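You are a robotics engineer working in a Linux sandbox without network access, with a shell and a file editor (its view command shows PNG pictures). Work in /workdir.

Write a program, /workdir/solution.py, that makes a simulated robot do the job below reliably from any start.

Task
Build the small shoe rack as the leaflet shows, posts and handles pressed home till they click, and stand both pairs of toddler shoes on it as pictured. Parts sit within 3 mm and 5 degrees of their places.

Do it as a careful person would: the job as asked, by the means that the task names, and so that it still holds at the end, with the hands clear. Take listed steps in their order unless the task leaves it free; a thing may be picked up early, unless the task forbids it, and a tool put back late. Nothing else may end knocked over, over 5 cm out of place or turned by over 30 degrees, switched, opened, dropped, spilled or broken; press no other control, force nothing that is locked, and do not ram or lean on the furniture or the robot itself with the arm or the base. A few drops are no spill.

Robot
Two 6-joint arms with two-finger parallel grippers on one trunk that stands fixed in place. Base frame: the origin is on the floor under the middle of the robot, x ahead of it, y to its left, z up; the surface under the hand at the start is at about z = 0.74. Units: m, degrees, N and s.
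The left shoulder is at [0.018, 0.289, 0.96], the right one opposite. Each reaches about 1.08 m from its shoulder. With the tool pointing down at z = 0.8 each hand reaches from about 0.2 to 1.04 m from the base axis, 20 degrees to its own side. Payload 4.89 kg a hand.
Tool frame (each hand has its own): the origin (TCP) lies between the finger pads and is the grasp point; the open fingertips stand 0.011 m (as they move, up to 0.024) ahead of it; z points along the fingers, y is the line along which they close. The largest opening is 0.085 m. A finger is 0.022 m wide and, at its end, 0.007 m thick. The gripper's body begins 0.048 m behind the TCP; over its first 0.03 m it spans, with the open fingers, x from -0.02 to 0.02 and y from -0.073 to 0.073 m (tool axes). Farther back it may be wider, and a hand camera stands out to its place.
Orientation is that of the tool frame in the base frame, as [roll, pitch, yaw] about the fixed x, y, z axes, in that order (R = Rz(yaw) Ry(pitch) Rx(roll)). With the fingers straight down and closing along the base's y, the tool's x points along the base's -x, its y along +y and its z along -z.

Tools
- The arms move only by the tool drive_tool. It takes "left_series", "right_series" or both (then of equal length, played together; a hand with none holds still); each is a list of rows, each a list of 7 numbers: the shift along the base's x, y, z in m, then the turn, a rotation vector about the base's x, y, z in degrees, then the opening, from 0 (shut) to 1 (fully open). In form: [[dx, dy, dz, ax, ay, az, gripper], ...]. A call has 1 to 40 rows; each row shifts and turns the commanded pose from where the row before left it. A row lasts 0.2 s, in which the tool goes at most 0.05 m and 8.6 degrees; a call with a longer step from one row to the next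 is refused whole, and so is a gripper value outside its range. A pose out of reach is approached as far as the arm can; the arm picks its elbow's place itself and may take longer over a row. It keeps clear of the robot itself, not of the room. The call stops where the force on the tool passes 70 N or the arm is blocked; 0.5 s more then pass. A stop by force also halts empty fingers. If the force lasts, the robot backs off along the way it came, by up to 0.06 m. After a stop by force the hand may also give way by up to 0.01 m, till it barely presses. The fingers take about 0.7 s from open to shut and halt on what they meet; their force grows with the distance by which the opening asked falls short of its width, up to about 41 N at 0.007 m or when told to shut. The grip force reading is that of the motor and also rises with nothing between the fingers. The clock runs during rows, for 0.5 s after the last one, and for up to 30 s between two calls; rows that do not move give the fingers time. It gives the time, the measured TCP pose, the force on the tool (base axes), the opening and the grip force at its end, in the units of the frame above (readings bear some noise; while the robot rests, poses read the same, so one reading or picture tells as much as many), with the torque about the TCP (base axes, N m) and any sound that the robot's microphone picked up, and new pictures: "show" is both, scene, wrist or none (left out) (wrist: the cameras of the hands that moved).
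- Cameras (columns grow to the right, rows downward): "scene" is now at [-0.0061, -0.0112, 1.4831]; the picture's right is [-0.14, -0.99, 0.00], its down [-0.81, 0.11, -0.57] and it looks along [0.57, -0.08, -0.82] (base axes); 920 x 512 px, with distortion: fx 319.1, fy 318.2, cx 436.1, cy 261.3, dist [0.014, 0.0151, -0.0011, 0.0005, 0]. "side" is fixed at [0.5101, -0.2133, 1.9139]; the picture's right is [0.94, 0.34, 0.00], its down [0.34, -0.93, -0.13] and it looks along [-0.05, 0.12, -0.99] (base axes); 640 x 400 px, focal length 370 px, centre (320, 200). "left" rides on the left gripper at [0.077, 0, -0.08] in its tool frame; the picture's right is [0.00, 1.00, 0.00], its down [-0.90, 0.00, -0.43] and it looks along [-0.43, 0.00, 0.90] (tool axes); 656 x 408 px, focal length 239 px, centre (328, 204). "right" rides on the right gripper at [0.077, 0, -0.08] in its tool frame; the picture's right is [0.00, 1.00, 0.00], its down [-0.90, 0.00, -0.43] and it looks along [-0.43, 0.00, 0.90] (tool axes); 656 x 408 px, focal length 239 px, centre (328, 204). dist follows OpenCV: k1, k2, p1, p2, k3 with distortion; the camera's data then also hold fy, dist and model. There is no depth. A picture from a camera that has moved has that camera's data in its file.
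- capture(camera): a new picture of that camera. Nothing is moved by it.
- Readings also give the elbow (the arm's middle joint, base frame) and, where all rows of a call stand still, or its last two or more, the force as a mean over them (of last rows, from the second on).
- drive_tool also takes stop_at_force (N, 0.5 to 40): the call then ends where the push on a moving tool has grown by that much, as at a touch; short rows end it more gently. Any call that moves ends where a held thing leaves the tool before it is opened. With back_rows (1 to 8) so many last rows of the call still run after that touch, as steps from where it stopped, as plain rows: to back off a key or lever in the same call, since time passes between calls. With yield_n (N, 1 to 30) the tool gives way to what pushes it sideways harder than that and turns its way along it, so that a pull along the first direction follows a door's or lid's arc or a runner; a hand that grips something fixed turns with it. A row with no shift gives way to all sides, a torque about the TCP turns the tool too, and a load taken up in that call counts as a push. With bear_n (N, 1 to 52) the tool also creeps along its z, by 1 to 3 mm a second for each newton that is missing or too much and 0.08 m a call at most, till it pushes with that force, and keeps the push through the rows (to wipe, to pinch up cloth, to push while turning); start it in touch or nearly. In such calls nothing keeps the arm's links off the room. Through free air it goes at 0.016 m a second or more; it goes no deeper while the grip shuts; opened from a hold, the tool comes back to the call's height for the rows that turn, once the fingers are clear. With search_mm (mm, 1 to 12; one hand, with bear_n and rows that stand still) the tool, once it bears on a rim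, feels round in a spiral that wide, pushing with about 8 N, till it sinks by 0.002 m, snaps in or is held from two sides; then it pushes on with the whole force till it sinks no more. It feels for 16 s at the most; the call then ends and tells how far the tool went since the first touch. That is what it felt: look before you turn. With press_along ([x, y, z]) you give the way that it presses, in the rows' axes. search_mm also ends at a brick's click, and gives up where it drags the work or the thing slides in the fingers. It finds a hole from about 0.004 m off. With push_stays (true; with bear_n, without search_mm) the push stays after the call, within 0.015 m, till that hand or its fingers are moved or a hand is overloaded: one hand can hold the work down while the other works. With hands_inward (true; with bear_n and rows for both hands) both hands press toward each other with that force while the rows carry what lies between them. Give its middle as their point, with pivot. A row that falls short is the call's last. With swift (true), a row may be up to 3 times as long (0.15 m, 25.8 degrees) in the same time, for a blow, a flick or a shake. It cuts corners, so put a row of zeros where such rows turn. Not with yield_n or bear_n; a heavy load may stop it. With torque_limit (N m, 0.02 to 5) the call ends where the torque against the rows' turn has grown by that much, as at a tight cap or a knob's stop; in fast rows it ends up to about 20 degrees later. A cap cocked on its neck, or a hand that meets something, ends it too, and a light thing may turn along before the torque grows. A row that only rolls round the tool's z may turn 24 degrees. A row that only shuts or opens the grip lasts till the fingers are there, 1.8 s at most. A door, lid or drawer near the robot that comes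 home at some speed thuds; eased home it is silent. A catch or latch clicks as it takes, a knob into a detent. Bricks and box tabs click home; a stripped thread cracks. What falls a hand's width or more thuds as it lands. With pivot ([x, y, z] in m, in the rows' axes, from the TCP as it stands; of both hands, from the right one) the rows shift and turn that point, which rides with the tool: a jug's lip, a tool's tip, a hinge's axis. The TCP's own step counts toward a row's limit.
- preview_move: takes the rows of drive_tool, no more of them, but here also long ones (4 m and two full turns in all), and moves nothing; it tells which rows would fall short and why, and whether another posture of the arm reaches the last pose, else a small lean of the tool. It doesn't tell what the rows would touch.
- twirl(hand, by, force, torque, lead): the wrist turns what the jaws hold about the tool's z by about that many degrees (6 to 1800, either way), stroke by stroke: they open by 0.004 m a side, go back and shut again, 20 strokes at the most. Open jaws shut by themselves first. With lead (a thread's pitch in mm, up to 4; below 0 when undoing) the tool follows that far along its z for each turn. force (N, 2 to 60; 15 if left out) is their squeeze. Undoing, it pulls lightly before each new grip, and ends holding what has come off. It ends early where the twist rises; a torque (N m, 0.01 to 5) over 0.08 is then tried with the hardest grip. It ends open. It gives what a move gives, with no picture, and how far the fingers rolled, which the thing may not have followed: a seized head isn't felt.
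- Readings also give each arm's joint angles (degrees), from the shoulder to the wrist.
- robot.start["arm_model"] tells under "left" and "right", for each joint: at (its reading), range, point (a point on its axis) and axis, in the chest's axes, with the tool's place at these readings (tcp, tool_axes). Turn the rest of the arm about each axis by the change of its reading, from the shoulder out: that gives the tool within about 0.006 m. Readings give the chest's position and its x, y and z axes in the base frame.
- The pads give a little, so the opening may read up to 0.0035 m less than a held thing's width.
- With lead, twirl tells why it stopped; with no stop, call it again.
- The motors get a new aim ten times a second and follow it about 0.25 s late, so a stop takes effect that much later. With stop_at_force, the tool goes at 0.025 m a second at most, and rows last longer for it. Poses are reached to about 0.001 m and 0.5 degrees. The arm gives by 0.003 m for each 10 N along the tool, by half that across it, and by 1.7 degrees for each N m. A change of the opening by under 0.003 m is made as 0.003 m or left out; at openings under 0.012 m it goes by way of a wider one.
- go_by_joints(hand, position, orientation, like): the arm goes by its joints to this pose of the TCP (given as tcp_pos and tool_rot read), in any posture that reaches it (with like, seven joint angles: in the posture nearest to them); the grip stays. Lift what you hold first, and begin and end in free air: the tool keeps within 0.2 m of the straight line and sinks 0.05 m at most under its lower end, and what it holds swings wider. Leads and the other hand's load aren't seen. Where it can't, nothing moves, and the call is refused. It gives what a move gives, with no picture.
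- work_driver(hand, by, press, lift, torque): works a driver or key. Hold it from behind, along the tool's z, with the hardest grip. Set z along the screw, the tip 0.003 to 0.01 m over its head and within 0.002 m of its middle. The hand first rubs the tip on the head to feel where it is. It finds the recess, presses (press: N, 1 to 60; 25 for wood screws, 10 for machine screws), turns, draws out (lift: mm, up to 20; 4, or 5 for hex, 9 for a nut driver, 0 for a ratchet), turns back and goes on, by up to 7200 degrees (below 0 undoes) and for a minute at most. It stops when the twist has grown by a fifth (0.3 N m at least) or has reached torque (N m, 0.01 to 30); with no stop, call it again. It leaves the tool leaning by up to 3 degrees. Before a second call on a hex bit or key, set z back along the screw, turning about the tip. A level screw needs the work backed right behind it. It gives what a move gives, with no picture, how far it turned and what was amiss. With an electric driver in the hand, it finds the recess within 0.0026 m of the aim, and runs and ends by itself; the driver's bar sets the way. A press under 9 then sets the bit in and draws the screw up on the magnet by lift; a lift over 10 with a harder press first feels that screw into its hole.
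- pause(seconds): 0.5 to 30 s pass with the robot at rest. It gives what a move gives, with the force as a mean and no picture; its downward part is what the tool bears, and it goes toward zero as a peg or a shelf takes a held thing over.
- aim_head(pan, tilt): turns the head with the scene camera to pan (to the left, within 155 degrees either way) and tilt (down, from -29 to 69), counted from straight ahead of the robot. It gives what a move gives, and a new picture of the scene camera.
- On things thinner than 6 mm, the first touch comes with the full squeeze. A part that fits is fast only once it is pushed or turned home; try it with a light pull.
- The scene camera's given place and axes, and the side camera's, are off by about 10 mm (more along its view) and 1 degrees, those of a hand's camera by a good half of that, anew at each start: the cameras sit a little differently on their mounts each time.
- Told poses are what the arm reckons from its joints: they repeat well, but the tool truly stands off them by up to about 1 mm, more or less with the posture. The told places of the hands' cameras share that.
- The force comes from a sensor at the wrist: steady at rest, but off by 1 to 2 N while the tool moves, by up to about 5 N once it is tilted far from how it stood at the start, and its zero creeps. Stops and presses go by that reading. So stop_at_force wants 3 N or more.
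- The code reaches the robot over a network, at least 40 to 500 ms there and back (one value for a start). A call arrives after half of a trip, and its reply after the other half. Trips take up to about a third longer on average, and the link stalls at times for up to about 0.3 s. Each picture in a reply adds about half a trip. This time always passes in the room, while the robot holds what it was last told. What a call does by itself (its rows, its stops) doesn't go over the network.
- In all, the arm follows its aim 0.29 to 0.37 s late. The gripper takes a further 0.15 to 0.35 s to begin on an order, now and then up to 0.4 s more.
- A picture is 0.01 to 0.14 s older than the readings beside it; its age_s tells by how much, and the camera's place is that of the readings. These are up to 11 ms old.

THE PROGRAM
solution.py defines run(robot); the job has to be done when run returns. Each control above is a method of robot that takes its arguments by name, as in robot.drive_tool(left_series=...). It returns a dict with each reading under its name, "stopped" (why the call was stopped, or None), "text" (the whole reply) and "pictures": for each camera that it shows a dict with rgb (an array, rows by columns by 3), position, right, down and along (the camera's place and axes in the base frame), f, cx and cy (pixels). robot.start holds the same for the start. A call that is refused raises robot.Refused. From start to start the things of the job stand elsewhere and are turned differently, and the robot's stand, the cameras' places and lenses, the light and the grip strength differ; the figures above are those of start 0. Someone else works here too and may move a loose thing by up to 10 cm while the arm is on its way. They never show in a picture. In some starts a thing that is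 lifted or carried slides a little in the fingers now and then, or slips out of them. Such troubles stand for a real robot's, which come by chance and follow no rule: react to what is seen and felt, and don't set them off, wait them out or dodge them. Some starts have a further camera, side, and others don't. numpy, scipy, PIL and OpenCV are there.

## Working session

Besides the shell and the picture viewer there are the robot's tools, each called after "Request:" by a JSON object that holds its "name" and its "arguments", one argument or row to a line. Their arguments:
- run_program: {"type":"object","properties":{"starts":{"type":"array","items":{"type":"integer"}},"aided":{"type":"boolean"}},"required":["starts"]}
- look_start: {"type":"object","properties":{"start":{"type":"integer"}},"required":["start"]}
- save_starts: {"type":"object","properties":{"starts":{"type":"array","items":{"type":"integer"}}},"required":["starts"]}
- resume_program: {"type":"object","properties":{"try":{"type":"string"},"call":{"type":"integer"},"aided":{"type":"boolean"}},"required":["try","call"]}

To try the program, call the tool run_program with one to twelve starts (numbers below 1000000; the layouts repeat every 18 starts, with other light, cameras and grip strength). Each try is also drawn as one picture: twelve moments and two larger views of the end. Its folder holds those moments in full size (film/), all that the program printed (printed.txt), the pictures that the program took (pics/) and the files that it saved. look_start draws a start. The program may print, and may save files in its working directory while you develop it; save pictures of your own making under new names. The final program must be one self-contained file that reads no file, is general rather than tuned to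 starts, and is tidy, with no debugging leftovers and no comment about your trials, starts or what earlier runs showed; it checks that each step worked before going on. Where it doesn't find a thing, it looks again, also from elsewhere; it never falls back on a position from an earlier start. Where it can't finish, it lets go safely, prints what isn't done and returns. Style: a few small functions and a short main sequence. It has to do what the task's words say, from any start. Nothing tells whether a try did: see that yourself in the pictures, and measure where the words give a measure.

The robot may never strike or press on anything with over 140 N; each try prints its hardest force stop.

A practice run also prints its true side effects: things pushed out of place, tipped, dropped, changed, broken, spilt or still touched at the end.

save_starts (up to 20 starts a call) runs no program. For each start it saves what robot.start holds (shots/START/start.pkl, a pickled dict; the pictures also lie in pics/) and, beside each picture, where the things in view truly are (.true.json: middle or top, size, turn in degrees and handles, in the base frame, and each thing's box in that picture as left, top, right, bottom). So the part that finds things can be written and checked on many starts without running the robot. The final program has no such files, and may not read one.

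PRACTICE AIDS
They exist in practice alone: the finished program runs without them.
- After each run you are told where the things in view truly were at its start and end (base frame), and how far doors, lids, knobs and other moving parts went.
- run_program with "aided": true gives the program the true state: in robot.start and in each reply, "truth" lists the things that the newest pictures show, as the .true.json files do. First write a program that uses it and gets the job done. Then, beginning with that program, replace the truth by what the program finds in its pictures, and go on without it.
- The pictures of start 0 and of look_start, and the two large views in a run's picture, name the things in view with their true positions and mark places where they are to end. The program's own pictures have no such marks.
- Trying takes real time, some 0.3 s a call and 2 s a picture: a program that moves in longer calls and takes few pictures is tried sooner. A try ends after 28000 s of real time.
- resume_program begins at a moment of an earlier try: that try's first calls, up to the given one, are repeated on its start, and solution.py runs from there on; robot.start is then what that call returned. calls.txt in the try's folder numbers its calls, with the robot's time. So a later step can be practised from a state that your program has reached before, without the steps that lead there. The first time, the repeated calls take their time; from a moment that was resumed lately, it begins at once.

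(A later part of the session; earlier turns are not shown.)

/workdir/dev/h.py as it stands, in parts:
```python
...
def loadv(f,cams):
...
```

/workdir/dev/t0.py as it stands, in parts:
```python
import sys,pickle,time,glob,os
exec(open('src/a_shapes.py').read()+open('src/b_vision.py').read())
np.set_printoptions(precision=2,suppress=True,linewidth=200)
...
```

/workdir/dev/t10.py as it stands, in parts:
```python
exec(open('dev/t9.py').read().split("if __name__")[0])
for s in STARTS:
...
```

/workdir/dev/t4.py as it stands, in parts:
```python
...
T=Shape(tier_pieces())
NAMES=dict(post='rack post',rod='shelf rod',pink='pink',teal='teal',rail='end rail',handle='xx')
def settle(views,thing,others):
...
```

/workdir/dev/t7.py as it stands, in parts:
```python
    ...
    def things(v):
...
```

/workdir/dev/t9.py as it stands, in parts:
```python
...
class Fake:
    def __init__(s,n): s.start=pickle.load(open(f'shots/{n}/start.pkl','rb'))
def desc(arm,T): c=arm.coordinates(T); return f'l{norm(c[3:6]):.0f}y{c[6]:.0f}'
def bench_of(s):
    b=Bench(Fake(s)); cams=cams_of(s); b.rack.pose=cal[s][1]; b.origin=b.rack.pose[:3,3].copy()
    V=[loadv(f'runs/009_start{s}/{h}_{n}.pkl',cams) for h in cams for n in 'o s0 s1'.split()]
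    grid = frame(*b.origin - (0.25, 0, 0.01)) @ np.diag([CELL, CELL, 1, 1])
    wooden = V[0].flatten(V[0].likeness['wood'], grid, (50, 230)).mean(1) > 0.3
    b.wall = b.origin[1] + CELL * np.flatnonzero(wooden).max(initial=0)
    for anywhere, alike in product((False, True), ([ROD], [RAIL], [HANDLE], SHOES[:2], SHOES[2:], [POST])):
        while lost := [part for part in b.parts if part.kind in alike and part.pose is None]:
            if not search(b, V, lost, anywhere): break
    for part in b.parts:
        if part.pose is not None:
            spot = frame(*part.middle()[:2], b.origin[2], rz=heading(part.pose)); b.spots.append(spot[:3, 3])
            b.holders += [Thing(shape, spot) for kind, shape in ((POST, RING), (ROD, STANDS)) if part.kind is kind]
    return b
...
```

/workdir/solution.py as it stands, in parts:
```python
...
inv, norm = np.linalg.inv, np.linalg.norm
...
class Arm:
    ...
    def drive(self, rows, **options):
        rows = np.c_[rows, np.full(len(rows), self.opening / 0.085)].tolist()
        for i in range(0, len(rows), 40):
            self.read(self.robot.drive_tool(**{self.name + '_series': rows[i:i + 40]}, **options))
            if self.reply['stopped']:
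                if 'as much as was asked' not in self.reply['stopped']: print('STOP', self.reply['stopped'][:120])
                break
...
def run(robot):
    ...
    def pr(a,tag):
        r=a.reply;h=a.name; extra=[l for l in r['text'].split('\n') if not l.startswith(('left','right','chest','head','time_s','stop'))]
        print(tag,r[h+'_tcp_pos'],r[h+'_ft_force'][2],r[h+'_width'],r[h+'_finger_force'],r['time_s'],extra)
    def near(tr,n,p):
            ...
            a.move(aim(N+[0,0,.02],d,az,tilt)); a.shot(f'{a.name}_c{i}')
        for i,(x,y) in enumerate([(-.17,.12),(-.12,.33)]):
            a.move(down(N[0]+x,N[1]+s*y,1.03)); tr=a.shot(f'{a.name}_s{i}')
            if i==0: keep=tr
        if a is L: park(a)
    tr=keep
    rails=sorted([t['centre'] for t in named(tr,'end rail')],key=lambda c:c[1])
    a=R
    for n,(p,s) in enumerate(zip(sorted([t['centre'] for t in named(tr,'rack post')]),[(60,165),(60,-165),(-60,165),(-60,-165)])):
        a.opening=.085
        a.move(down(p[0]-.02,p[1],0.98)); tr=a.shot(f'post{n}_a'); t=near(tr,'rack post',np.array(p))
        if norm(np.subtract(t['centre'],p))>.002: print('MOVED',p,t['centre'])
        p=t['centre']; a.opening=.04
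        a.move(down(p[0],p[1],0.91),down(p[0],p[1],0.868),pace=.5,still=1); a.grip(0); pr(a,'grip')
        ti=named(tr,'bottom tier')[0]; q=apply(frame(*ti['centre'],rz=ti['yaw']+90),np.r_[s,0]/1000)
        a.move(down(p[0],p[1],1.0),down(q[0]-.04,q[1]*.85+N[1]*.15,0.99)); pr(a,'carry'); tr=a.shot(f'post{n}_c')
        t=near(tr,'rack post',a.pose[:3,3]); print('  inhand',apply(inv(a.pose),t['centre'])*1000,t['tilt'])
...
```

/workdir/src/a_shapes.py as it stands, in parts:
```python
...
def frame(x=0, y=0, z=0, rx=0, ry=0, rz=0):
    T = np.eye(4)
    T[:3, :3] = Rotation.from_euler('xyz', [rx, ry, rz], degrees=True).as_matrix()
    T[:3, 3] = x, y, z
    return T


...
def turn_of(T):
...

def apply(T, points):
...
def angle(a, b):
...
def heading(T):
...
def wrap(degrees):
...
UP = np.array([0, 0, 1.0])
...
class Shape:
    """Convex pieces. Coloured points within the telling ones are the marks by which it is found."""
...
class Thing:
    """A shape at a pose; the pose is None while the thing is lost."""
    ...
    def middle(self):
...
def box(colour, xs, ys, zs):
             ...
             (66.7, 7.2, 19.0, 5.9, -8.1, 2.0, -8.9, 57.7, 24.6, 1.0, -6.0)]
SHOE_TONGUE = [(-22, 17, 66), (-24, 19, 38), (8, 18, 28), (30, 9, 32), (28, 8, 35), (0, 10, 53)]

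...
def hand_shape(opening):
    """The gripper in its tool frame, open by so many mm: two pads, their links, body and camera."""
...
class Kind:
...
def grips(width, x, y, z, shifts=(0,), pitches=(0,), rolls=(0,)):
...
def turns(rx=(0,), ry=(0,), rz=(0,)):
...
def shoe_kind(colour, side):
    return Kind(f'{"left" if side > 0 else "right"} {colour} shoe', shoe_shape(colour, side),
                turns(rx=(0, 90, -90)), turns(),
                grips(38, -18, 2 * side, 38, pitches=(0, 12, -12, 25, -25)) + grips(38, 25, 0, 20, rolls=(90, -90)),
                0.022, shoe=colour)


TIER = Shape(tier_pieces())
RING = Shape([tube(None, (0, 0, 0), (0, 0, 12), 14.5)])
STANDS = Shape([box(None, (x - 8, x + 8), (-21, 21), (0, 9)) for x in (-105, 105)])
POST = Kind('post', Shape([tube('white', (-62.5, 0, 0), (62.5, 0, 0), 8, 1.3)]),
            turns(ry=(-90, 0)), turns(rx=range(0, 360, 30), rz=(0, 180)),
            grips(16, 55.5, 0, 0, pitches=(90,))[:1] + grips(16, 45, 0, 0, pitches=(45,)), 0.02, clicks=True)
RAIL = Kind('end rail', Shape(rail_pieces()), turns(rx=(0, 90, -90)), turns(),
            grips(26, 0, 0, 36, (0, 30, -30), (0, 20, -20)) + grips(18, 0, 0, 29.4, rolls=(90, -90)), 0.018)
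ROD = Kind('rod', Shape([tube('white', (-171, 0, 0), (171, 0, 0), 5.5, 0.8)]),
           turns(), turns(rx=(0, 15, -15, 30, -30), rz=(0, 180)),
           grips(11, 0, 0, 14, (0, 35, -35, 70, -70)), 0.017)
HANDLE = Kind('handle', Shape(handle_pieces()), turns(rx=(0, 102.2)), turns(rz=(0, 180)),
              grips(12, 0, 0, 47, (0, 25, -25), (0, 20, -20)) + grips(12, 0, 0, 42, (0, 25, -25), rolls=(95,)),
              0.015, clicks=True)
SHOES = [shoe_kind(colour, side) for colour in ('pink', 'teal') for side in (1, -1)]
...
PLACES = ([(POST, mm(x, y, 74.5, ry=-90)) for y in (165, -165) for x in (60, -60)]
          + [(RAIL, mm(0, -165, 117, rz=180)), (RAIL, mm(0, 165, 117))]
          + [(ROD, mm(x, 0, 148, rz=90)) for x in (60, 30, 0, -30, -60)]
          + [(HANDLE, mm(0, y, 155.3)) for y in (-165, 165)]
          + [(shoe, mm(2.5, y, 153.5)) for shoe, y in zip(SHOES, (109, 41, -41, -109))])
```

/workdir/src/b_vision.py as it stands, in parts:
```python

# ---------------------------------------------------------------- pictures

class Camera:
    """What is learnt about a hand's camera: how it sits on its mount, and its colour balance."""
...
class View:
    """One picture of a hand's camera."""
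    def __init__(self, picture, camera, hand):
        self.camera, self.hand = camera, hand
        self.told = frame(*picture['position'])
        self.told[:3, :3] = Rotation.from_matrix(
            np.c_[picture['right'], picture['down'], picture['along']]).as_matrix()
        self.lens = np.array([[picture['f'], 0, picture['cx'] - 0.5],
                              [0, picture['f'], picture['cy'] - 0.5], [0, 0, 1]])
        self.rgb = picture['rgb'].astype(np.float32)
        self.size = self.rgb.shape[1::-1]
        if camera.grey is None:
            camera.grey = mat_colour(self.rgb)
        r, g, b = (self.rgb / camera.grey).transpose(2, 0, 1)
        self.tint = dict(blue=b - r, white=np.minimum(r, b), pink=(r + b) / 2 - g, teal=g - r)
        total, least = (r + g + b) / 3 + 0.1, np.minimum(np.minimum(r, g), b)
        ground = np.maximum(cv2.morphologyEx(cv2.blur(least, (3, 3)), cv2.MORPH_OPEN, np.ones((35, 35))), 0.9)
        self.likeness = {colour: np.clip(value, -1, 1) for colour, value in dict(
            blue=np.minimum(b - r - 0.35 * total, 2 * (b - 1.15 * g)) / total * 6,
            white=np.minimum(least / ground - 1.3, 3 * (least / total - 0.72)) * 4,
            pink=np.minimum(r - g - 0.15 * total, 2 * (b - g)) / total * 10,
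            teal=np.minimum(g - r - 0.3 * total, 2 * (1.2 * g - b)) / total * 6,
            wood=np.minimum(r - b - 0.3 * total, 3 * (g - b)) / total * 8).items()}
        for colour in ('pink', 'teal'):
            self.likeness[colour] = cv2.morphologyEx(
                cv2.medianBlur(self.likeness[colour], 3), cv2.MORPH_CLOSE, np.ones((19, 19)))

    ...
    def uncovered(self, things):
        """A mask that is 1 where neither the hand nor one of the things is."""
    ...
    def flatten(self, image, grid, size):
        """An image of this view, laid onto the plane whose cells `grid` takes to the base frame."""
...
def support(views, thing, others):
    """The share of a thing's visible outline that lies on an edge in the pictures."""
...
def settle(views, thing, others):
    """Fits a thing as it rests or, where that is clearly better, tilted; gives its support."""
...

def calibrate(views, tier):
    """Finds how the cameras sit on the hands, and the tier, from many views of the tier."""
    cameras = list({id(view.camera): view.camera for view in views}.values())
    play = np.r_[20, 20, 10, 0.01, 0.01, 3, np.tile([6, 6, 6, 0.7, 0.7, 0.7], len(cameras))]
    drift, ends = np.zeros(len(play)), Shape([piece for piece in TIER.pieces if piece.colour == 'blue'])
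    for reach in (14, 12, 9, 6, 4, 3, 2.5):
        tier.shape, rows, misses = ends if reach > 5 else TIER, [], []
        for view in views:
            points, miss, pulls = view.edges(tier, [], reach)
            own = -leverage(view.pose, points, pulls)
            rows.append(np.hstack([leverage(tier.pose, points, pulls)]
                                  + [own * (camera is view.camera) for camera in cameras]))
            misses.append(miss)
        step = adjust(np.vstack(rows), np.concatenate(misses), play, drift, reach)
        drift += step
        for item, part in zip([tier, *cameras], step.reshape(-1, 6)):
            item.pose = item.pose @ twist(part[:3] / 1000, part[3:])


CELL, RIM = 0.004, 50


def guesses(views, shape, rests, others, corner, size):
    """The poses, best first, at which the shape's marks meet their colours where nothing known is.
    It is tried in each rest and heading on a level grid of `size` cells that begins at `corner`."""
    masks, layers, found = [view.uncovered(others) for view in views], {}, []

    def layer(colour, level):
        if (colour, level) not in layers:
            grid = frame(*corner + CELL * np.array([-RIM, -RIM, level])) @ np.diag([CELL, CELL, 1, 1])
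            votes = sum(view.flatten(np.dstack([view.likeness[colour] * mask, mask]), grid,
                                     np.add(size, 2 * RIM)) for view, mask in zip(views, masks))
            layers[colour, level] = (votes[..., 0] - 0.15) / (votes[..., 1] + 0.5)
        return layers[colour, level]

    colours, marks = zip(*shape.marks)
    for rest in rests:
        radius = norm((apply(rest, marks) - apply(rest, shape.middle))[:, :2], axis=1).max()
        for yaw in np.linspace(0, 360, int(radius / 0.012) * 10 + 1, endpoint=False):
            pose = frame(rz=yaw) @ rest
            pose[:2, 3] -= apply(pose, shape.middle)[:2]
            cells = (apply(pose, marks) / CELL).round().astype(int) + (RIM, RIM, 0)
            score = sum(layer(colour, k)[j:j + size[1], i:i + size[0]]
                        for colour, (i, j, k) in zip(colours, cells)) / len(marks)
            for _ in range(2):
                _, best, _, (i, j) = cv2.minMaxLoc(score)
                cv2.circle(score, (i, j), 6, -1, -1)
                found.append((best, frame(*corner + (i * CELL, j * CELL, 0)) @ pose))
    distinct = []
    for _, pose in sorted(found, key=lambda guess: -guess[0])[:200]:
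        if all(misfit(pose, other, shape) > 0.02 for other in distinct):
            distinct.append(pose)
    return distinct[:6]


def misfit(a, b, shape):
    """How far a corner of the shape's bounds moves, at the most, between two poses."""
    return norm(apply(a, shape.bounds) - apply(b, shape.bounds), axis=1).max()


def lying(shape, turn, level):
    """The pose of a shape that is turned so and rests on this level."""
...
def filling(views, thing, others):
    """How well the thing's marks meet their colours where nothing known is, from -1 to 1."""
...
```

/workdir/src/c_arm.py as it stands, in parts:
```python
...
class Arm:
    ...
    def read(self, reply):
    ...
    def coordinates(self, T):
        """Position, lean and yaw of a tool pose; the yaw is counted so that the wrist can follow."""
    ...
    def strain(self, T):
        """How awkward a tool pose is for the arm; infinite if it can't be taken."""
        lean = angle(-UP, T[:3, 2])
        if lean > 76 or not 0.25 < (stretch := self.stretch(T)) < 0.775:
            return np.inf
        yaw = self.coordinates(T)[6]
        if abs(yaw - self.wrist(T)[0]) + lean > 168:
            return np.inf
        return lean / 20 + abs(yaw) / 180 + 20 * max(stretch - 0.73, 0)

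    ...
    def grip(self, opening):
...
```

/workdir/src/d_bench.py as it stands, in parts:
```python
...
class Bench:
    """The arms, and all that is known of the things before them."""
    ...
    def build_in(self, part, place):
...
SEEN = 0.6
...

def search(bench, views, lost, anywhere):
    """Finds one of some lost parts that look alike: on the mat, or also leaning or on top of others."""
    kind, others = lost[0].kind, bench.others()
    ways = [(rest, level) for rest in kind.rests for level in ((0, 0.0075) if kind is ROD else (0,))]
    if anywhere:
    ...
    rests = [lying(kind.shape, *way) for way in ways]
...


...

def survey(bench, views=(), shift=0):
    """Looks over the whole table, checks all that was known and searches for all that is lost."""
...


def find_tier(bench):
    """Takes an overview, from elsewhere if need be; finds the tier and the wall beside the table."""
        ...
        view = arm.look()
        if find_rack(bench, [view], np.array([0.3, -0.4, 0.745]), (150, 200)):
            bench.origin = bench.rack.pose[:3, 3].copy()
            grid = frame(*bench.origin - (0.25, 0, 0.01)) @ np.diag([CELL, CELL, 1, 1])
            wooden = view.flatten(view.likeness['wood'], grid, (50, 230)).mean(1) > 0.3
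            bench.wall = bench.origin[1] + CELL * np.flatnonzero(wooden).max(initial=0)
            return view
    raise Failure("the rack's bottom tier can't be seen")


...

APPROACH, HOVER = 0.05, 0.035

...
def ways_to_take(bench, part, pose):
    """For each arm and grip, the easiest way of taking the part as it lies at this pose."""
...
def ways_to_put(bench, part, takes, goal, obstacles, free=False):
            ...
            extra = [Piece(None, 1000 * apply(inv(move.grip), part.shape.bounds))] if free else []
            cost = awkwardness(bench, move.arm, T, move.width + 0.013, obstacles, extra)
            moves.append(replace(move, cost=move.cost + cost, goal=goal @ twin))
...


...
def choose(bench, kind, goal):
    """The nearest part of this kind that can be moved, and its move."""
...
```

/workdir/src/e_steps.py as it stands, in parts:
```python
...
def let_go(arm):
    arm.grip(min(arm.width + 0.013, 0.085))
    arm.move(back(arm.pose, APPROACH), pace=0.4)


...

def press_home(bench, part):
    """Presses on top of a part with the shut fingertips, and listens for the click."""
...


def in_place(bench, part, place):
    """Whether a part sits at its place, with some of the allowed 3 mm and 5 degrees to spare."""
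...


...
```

```bash
cd /workdir && python3 - <<'E'
s=open('src/b_vision.py').read()
a=s.index('CELL, RIM'); b=s.index('def misfit')
s=s[:a]+'''CELL, RIM = 0.004, 50


def guesses(views, shape, rests, others, corner, size):
    """The few poses at which the shape's marks best meet their colours where nothing known is.
    It is tried in each rest and heading on a level grid of `size` cells that begins at `corner`."""
    masks, (colours, marks) = [view.uncovered(others) for view in views], zip(*shape.marks)

    @cache
    def layer(colour, level):
        grid = frame(*corner + CELL * np.array([-RIM, -RIM, level])) @ np.diag([CELL, CELL, 1, 1])
        votes = sum(view.flatten(np.dstack([view.likeness[colour] * mask, mask]), grid, np.add(size, 2 * RIM))
                    for view, mask in zip(views, masks))
        return (votes[..., 0] - 0.15) / (votes[..., 1] + 0.5)

    def best_at(pose):
        pose[:2, 3] -= apply(pose, shape.middle)[:2]
        cells = (apply(pose, marks) / CELL).round().astype(int) + (RIM, RIM, 0)
        _, score, _, cell = cv2.minMaxLoc(sum(layer(colour, k)[j:j + size[1], i:i + size[0]]
                                              for colour, (i, j, k) in zip(colours, cells)))
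        return score / len(marks), frame(*corner + CELL * np.r_[cell, 0]) @ pose

    found = []
    for rest in rests:
        steps = int(np.ptp(apply(rest, marks)[:, :2], axis=0).max() / 0.024) * 10 + 1
        tried = [best_at(frame(rz=yaw) @ rest) for yaw in np.linspace(0, 360, steps, endpoint=False)]
        for _ in range(5):
            found += sorted(tried, key=lambda guess: -guess[0])[:1]
            tried = [guess for guess in tried if misfit(guess[1], found[-1][1], shape) > 0.025]
    found.sort(key=lambda guess: -guess[0])
    return [pose for score, pose in found[:12] if score > max(found[0][0] - 0.25, -0.2)]


'''+s[b:]
open('src/b_vision.py','w').write(s)
s=open('src/d_bench.py').read()
a=s.index('def search'); b=s.index('def survey')
s=s[:a]+'''def ways_to_rest(kind):
    """How a part may be found: as it is laid out, else toppled, else leaning or on top of things."""
    laid_out = [(rest, 0.0075 * (kind is ROD)) for rest in kind.rests[:2 if kind is HANDLE else 1]]
    toppled = [(rest, 0) for rest in kind.rests]
    anyhow = list(product(kind.rests, (0.012, 0.024, 0.036, 0.1535)))
    anyhow += [(slope @ rest, 0) for slope in turns(ry=(5, 12, 22, 35, 55, 70)) for rest in kind.rests]
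    return [[lying(kind.shape, *way) for way in ways] for ways in (laid_out, toppled, anyhow)]


def search(bench, views, lost, rests):
    """Finds one of some lost parts that look alike."""
    kind, others, best = lost[0].kind, bench.others(), (0, None, None)
    poses = guesses(views, kind.shape, rests, others, bench.origin - (0.34, 0.6, 0), (118, 308))
    for part, pose in product({part.kind: part for part in lost}.values(), poses):
        trial = Thing(part.shape, pose, part.kind)
        score, fill = settle(views, trial, others), filling(views, trial, others)
        if score > SEEN and fill > (-0.2 if kind.shoe else 0.2) and score + fill / 4 > best[0]:
            best = score + fill / 4, part, trial.pose
    if best[1]:
        best[1].pose = best[2]
    return best[1]


def search_all(bench, views):
    for stage, alike in product(range(3), ([ROD], [RAIL], [HANDLE], SHOES[:2], SHOES[2:], [POST])):
        while lost := [part for part in bench.parts if part.kind in alike and part.pose is None]:
            if not search(bench, views, lost, ways_to_rest(alike[0])[stage]):
                break


def find_rack(bench, views, corner, size):
    best = SEEN
    for pose in guesses(views, bench.rack.shape, turns(), [], corner, size):
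        trial = Thing(bench.rack.shape, pose)
        if abs(heading(pose)) < 90 and (score := settle(views, trial, [])) > best:
            bench.rack.pose, best = trial.pose, score
    return best > SEEN


def find_wall(bench, view):
    """The wall begins where the table's wooden top ends on the left."""
    bench.origin = bench.rack.pose[:3, 3].copy()
    grid = frame(*bench.origin - (0.12, 0, 0.012)) @ np.diag([CELL, CELL, 1, 1])
    wooden = view.flatten(view.likeness['wood'], grid, (20, 230)).mean(1) > 0.3
    bench.wall = bench.origin[1] + CELL * np.flatnonzero(wooden).max(initial=0)
    return wooden.any()


'''+s[b:]
a=s.index('    for anywhere, alike in product((False'); b=s.index('def find_tier')
s=s[:a]+'    search_all(bench, views)\n\n\n'+s[b:]
a=s.index('        if find_rack(bench, [view], np'); b=s.index('            return view\n')
s=s[:a]+'        if find_rack(bench, [view], np.array([0.3, -0.4, 0.745]), (150, 200)) and find_wall(bench, view):\n'+s[b:]
s=s.replace("    bench.origin = bench.rack.pose[:3, 3].copy()\n    survey(","    find_wall(bench, views[0])\n    survey(")
s=s.replace("move.width + 0.013","move.width + RELEASE").replace("APPROACH, HOVER = 0.05, 0.035","APPROACH, HOVER, RELEASE = 0.05, 0.035, 0.01")
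open('src/d_bench.py','w').write(s)
s=open('src/e_steps.py').read(); s=s.replace("arm.width + 0.013","arm.width + RELEASE"); open('src/e_steps.py','w').write(s)
s=open('src/a_shapes.py').read(); s=s.replace("grips(38, -18, 2 * side, 38,","grips(38, -18, 2 * side, 41,").replace("SHOE_TONGUE = [(-22, 17, 66)","SHOE_TONGUE = [(-22, 15, 66)"); open('src/a_shapes.py','w').write(s)
s=open('dev/t9.py').read()
a=s.index("    grid = frame"); b=s.index("    for part in b.parts:")
s=s[:a]+"    u=Bench(Fake(s)); c0=dict(left=Camera()); v0=loadv(f'runs/009_start{s}/left_o.pkl',c0); ok=find_rack(u,[v0],np.array([0.3,-0.4,0.745]),(150,200)); find_wall(u,v0); print(s,ok,(u.origin-b.origin)*1000,round(u.wall-b.origin[1],3),end=' ')\n    find_wall(b,V[0]); search_all(b,V)\n"+s[b:]
open('dev/t9.py','w').write(s)
E
(OMP_NUM_THREADS=1 python3 dev/t9.py 0 4 5 6 7 9 > v/1.txt 2>&1 &  OMP_NUM_THREADS=1 python3 dev/t9.py 11 12 13 14 15 17 > v/2.txt 2>&1; wait); cat v/1.txt v/2.txt
```

```text
0 True [-3.29 -4.35 -6.71] 0.636 0 wall 0.632 lost ['post', 'post'] 21
FAIL no post is to be seen
FAIL no post is to be seen
  handle:r 5.6 l7y-1>l75y-0 [-0.09 -0.25];  handle:r 4.3 l7y-9>l75y-0 [-0.18 -0.14];  right pink s:l 2.3 l1y170>l0y-0 ; t 17
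4 True [-6.69 -2.72 -5.72] 0.625 4 wall 0.632 lost [] 17
  handle:r 5.3 l7y-17>l75y-0 [-0.18 -0.09];  right pink s:l 1.8 l1y131>l0y0 ;  right teal s:l 2.1 l1y-6>l0y-180 ; t 17
5 True [ 4.88 -7.68 -6.88] 0.608 5 wall 0.628 lost [] 15
  end rail:l 1.8 l0y-181>l0y-1 ;  right pink s:l 2.0 l4y-87>l12y-1 ; t 7
6 True [-0.27 -1.18 -6.53] 0.631 6 wall 0.632 lost [] 17
  post:r 4.3 l25y-113>l45y0 ;  right pink s:l 2.3 l3y80>l12y0 ; t 6
7 True [ 8.48 -2.25 -7.04] 0.626 7 wall 0.62 lost [] 16
  handle:l 6.7 l7y-182>l75y0 [-0.19  0.18];  right pink s:l 2.7 l18y-134>l0y1 ; t 14
9 True [ 2.01  6.67 -6.73] 0.663 9 wall 0.644 lost [] 15
  handle:r 5.2 l7y9>l75y-0 [-0.19 -0.11];  right pink s:l 1.7 l10y-22>l0y-0 ;  right teal s:r 1.6 l4y-13>l0y-0 ; t 15
11 True [ 8.17 -3.   -6.35] 0.633 11 wall 0.628 lost [] 19
  right pink s:l 2.0 l1y161>l0y-0 ; t 8
12 True [ 0.61 -2.5  -7.45] 0.617 12 wall 0.624 lost [] 27
  end rail:r 1.7 l0y180>l0y0 ;  right pink s:l 2.0 l12y68>l0y0 ;  right teal s:l 2.4 l3y96>l12y0 ; t 9
13 True [-2.37 -7.98 -7.45] 0.664 13 wall 0.652 lost ['post'] 21
  post:r 5.2 l45y-93>l45y1 ;FAIL no post is to be seen
  right pink s:r 1.6 l5y-8>l0y1 ;  right teal s:r 2.1 l2y162>l0y1 ; t 7
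14 True [ 6.14  2.39 -6.43] 0.618 14 wall 0.616 lost [] 15
  right pink s:l 2.3 l3y75>l12y0 ;  right teal s:l 2.0 l4y135>l0y0 ; t 9
15 True [ 4.66 -4.94 -6.43] 0.615 15 wall 0.616 lost [] 18
  end rail:r 0.2 l0y1>l0y-0 [-0.19  0.11];  left teal sh:l 1.6 l2y89>l12y1 ; t 19
17 True [-10.93  -4.17  -6.56] 0.616 17 wall 0.62 lost [] 17
  end rail:r 2.3 l0y-1>l0y179 ;  right pink s:l 2.0 l10y90>l0y-1 ;  right teal s:r 1.7 l5y6>l0y-1 ; t 9
```

```bash
cd /workdir && python3 - <<'E'
s=open('src/b_vision.py').read()
a=s.index('    def best_at(pose):'); b=s.index('    found = []\n    for rest in rests')
s=s[:a]+'''    def peaks(pose):
        pose[:2, 3] -= apply(pose, shape.middle)[:2]
        cells = (apply(pose, marks) / CELL).round().astype(int) + (RIM, RIM, 0)
        scores = sum(layer(colour, k)[j:j + size[1], i:i + size[0]] for colour, (i, j, k) in zip(colours, cells))
        for _ in range(4):
            _, score, _, cell = cv2.minMaxLoc(scores)
            cv2.circle(scores, cell, 8, -len(marks), -1)
            yield score / len(marks), frame(*corner + CELL * np.r_[cell, 0]) @ pose

'''+s[b:]
s=s.replace("tried = [best_at(frame(rz=yaw) @ rest) for yaw in np.linspace(0, 360, steps, endpoint=False)]","tried = [peak for yaw in np.linspace(0, 360, steps, endpoint=False) for peak in peaks(frame(rz=yaw) @ rest)]")
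s=s.replace("max(found[0][0] - 0.25, -0.2)","max(found[0][0] - 0.35, -0.2)")
open('src/b_vision.py','w').write(s)
s=open('src/a_shapes.py').read()
s=s.replace('''    T = np.eye(4)
    T[:3, :3] = Rotation.from_euler('xyz', [rx, ry, rz], degrees=True).as_matrix()
''','''    T = np.eye(4)
    if rx or ry or rz:
        T[:3, :3] = Rotation.from_euler('xyz', [rx, ry, rz], degrees=True).as_matrix()
''')
open('src/a_shapes.py','w').write(s)
E
cat > dev/t11.py <<'E'
exec(open('dev/t9.py').read().split("if __name__")[0])
for s in (0,6,13,7):
    b=bench_of(s); print([((p.middle()-b.origin).round(3).tolist(),round(angle(p.pose[:3,0],UP))) if p.pose is not None else None for p in b.parts if p.kind is POST])
for kind,place in PLACES[:11]:
    part,m=choose(b,kind,b.rack.pose@place); b.build_in(part,place)
for p in b.parts:
    if p.kind is HANDLE:
        print(p.middle()-b.origin,heading(p.pose),p.pose[:3,2])
        for m in ways_to_take(b,p,p.pose): print(m.arm.name,round(m.cost,2),desc(m.arm,p.pose@m.take),m.grip[:3,3])
E
python3 dev/t11.py
```

```text
0 True [-3.29 -4.35 -6.71] 0.636 [([-0.154, 0.036, 0.062], 0), ([-0.154, -0.036, 0.062], 0), ([-0.226, 0.036, 0.062], 0), ([-0.226, -0.036, 0.062], 0)]
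6 True [-0.27 -1.18 -6.53] 0.631 [([0.127, -0.023, 0.028], 70), ([-0.154, -0.036, 0.062], 0), ([-0.226, -0.036, 0.062], 0), ([-0.226, 0.036, 0.062], 0)]
13 True [-2.37 -7.98 -7.45] 0.664 [([-0.226, -0.038, 0.062], 0), ([-0.226, 0.034, 0.062], 0), ([-0.154, 0.035, 0.062], 0), ([-0.154, -0.038, 0.062], 0)]
7 True [ 8.48 -2.25 -7.04] 0.626 [([-0.154, 0.034, 0.062], 0), ([-0.153, -0.038, 0.062], 0), ([-0.227, 0.033, 0.062], 0), ([-0.225, -0.039, 0.062], 0)]
[-0.22 -0.09  0.01] -1.9340994651970906 [-0.03 -0.98 -0.21]
left 2.48 l7y-182 [-0.   -0.02  0.04]
left 0.76 l7y-2 [ 0.   -0.02  0.04]
left 2.85 l7y-182 [ 0.02 -0.02  0.04]
left 1.14 l7y-2 [ 0.03 -0.02  0.04]
left 2.85 l7y-182 [-0.03 -0.02  0.04]
left 1.14 l7y-2 [-0.02 -0.02  0.04]
[-0.18 -0.19  0.02] 0.8135347607338401 [-0. -0.  1.]
left 0.3 l0y1 [0.   0.   0.05]
left 0.3 l0y1 [0.   0.   0.05]
left 1.3 l20y1 [0.   0.   0.05]
left 1.3 l20y1 [0.   0.   0.05]
left 1.3 l20y1 [0.   0.   0.05]
left 1.3 l20y1 [0.   0.   0.05]
left 0.68 l0y1 [0.03 0.   0.05]
left 0.68 l0y1 [0.03 0.   0.05]
left 1.68 l20y1 [0.03 0.   0.05]
left 1.68 l20y1 [0.03 0.   0.05]
left 1.68 l20y1 [0.03 0.   0.05]
left 1.68 l20y1 [0.03 0.   0.05]
left 0.68 l0y1 [-0.03  0.    0.05]
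left 0.68 l0y1 [-0.03  0.    0.05]
left 1.68 l20y1 [-0.03  0.    0.05]
left 1.68 l20y1 [-0.03  0.    0.05]
left 1.68 l20y1 [-0.03  0.    0.05]
left 1.68 l20y1 [-0.03  0.    0.05]
right 1.0 l20y1 [0.   0.   0.05]
right 1.0 l20y1 [0.   0.   0.05]
right 0.38 l0y1 [0.03 0.   0.05]
right 1.38 l20y1 [0.03 0.   0.05]
right 1.38 l20y1 [0.03 0.   0.05]
right 0.38 l0y1 [-0.03  0.    0.05]
right 1.38 l20y1 [-0.03  0.    0.05]
right 1.38 l20y1 [-0.03  0.    0.05]
```

```bash
cd /workdir && python3 - <<'E'
s=open('src/b_vision.py').read()
s=s.replace("np.minimum(least / ground - 1.3, 3 * (least / total - 0.72)) * 4","np.minimum(least / ground - 1.22, 3 * (least / total - 0.72)) * 5")
open('src/b_vision.py','w').write(s)
s=open('src/c_arm.py').read(); s=s.replace("not 0.25 < (stretch","not 0.2 < (stretch"); open('src/c_arm.py','w').write(s)
s=open('src/a_shapes.py').read(); s=s.replace("POST = Kind(","LEAFLET = Shape([box(None, (115, 200), (-350, 350), (-10, 200))])\nPOST = Kind("); open('src/a_shapes.py','w').write(s)
s=open('src/d_bench.py').read()
s=s.replace('''    poses = guesses(views, kind.shape, rests, others, bench.origin - (0.34, 0.6, 0), (118, 308))
''','''    known = others + [Thing(LEAFLET, frame(*bench.origin))]
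    poses = guesses(views, kind.shape, rests, known, bench.origin - (0.34, 0.6, 0), (114, 308))
''').replace("filling(views, trial, others)","filling(views, trial, known)")
open('src/d_bench.py','w').write(s)
E
(OMP_NUM_THREADS=1 python3 dev/t9.py 0 4 5 6 7 9 > v/1.txt 2>&1 &  OMP_NUM_THREADS=1 python3 dev/t9.py 11 12 13 14 15 17 > v/2.txt 2>&1; wait); cat v/1.txt v/2.txt | grep -o -E "^[0-9]+ True|lost.*|FAIL.*|post:[^;]*|handle:[^;]*" | tr '\n' ' '
cat > dev/log.py <<'E'


# ---- development logging only
import pickle as _pk, time as _time, traceback as _tb
_LOG=open('log.txt','w',buffering=1); _S=dict(n=0,calls=0,t=0,truth={},bench=None)
def _log(*a): _LOG.write(f"[{_S['calls']} t{_S['t']:.0f}] "+' '.join(str(x) for x in a)+'\n')
np.set_printoptions(precision=1,suppress=True,linewidth=200)
_read=Arm.read
def _r(self,reply):
    _read(self,reply); _S['t']=reply['time_s']; _S['calls']+=1; self.force=reply[self.name+'_ft_force']
    ex=[l for l in reply['text'].splitlines() if not l.startswith(('left','right','chest','head','time_s','stop'))]
    if reply['stopped'] and 'as much as was asked' not in reply['stopped']: ex.append(reply['stopped'][:150])
    if ex: _log('   !',ex)
Arm.read=_r
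def _look(self):
    r=self.robot.capture(camera=self.name); _S['calls']+=1; _S['n']+=1; _S['truth']=r.get('truth') or []
    v=View(r['pictures'][self.name],self.camera,Thing(hand_shape(round(1000*self.width)),self.pose)); v.n=_S['n']
    b=_S['bench']
    _pk.dump(dict(pic={**r['pictures'][self.name],'rgb':cv2.imencode('.png',r['pictures'][self.name]['rgb'])[1]},truth=_S['truth'],hand=self.name,pose=self.pose,width=self.width,cam=(self.camera.pose,self.camera.grey),
        rack=b.rack.pose,built=_S.setdefault('built',[]),parts=[(p.kind.name,p.pose) for p in b.parts],holders=[(h.shape is RING,h.pose) for h in b.holders],origin=b.origin,wall=b.wall,spots=b.spots),open(f"v{_S['n']:03}.pkl",'wb'))
    return v
Arm.look=_look
def _err(t):
    key={'post':'rack post','rod':'shelf rod'}.get(t.kind.name,t.kind.name.replace(' shoe','')) if t.kind else 'bottom tier'
    m=t.middle() if t.kind else apply(t.pose,TIER.middle)
    c=[x for x in _S['truth'] if key in x['name']]
    if not c: return ''
    x=min(c,key=lambda x:norm(m-x['centre'])); return f"err {(m-x['centre'])*1000} {wrap(2*(heading(t.pose)-x['yaw']+(90 if not t.kind or t.kind is RAIL else 0)))/2:.1f} tilt {angle(t.pose[:3,0 if t.kind is POST else 2],UP):.0f}/{x['tilt']}"
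def _wrap(name,after):
    f=globals()[name]
    def g(*a,**k):
        try: r=f(*a,**k)
        except (Mishap,Failure) as e:
            if name in('bring','choose'): _log('MISHAP',e)
            raise
        after(r,*a,**k); return r
    globals()[name]=g
_settle=settle
def settle(v,t,o): _S['score']=_settle(v,t,o); return _S['score']
_wrap('confirm',lambda r,b,v,t: len(v)<3 and _log('  confirm',t.kind.name if t.kind else 'rack',[x.n for x in v],r,f"{_S['score']:.2f}",_err(t)))
_wrap('search',lambda r,b,v,l,rests: _log('  search',l[0].kind.name,len(rests),r and (r.kind.name,(r.middle()-b.origin)*1000,round(heading(r.pose)),round(angle(r.pose[:3,2],UP)))))
def _d(arm,T): c=arm.coordinates(T); return f'l{norm(c[3:6]):.0f}y{c[6]:.0f}'
_wrap('choose',lambda r,b,k,g: _log('MOVE',k.name,r[1].arm.name,f'{r[1].cost:.1f}',(r[0].middle()-b.origin)*1000,_d(r[1].arm,r[0].pose@r[1].take),_d(r[1].arm,r[1].goal@r[1].grip),'' if r[1].rest is None else ('via',(r[1].rest[:3,3]-b.origin)*1000)))
_wrap('pick_up',lambda r,b,p,m: _log('  picked',f'w{m.arm.width*1000:.1f}',(inv(m.arm.pose)@p.pose)[:3,3]*1000-inv(m.grip)[:3,3]*1000))
_sih=see_in_hand
def see_in_hand(b,v,p):
    a=inv(v.hand.pose)@p.pose; m=apply(a,p.shape.middle); _sih(b,v,p); c=inv(v.hand.pose)@p.pose
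    _log('  inhand',v.n,(apply(c,p.shape.middle)-m)*1000,turn_of(c@inv(a)),f'{support([v],p,b.others(p)):.2f}',_err(p))
_wrap('lower',lambda r,a,p,g,f: _log('  lower',f,f'gap {r*1000:.1f}',a.force))
_wrap('seat',lambda r,a,p,g: _log('  seat',r,a.heard,a.force))
_wrap('press_home',lambda r,b,p: _log('  press',r))
_wrap('in_place',lambda r,b,p,pl: _log('  in_place',r,min(((inv(b.rack.pose@pl@t)@p.pose)[:3,3]*1000 for t in p.kind.twins),key=norm),min((turn_of(inv(b.rack.pose@pl@t)@p.pose) for t in p.kind.twins),key=norm)))
_wrap('calibrate',lambda r,v,t: _log('calibrated',t.pose[:3,3]*1000,[np.r_[a.camera.pose[:3,3]*1000,turn_of(a.camera.pose)] for a in _S['bench'].arms],support(v,t,[]).round(2),_err(t)))
_wrap('find_wall',lambda r,b,v: _log('wall',round(b.wall-b.origin[1],3)))
_bi=Bench.build_in
def _b(self,part,place): _bi(self,part,place); _S['built'].append((part.kind.name,place))
Bench.build_in=_b
_init=Bench.__init__
def _i(self,robot): _init(self,robot); _S['bench']=self; _S['calls']=0
Bench.__init__=_i
_run=run
def run(robot):
    try: _run(robot)
    except Exception: _log(_tb.format_exc()); raise
    _log('END cpu',round(_time.process_time()))
E
cat > dev/mk.sh <<'E'
cd /workdir; cat src/a_shapes.py src/b_vision.py src/c_arm.py src/d_bench.py src/e_steps.py "$@" > solution.py; python3 -c "import solution" ; rm -f log.txt; wc -l solution.py
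E
sh dev/mk.sh dev/log.py
```

```text
0 True lost [] 20 handle:r 5.6 l7y-1>l75y-0 [-0.09 -0.25] handle:r 4.5 l7y-9>l75y45 [-0.18 -0.14] 4 True lost [] 18 handle:r 5.3 l7y-17>l75y-0 [-0.18 -0.09] 5 True lost [] 18 6 True lost [] 17 7 True lost [] 19 handle:r 4.5 l7y-2>l75y0 [-0.18 -0.19] 9 True lost [] 17 handle:r 5.2 l7y9>l75y-0 [-0.19 -0.11] 11 True lost [] 19 12 True lost [] 29 13 True lost [] 20 14 True lost [] 20 15 True lost [] 19 17 True lost [] 18 1141 solution.py
```

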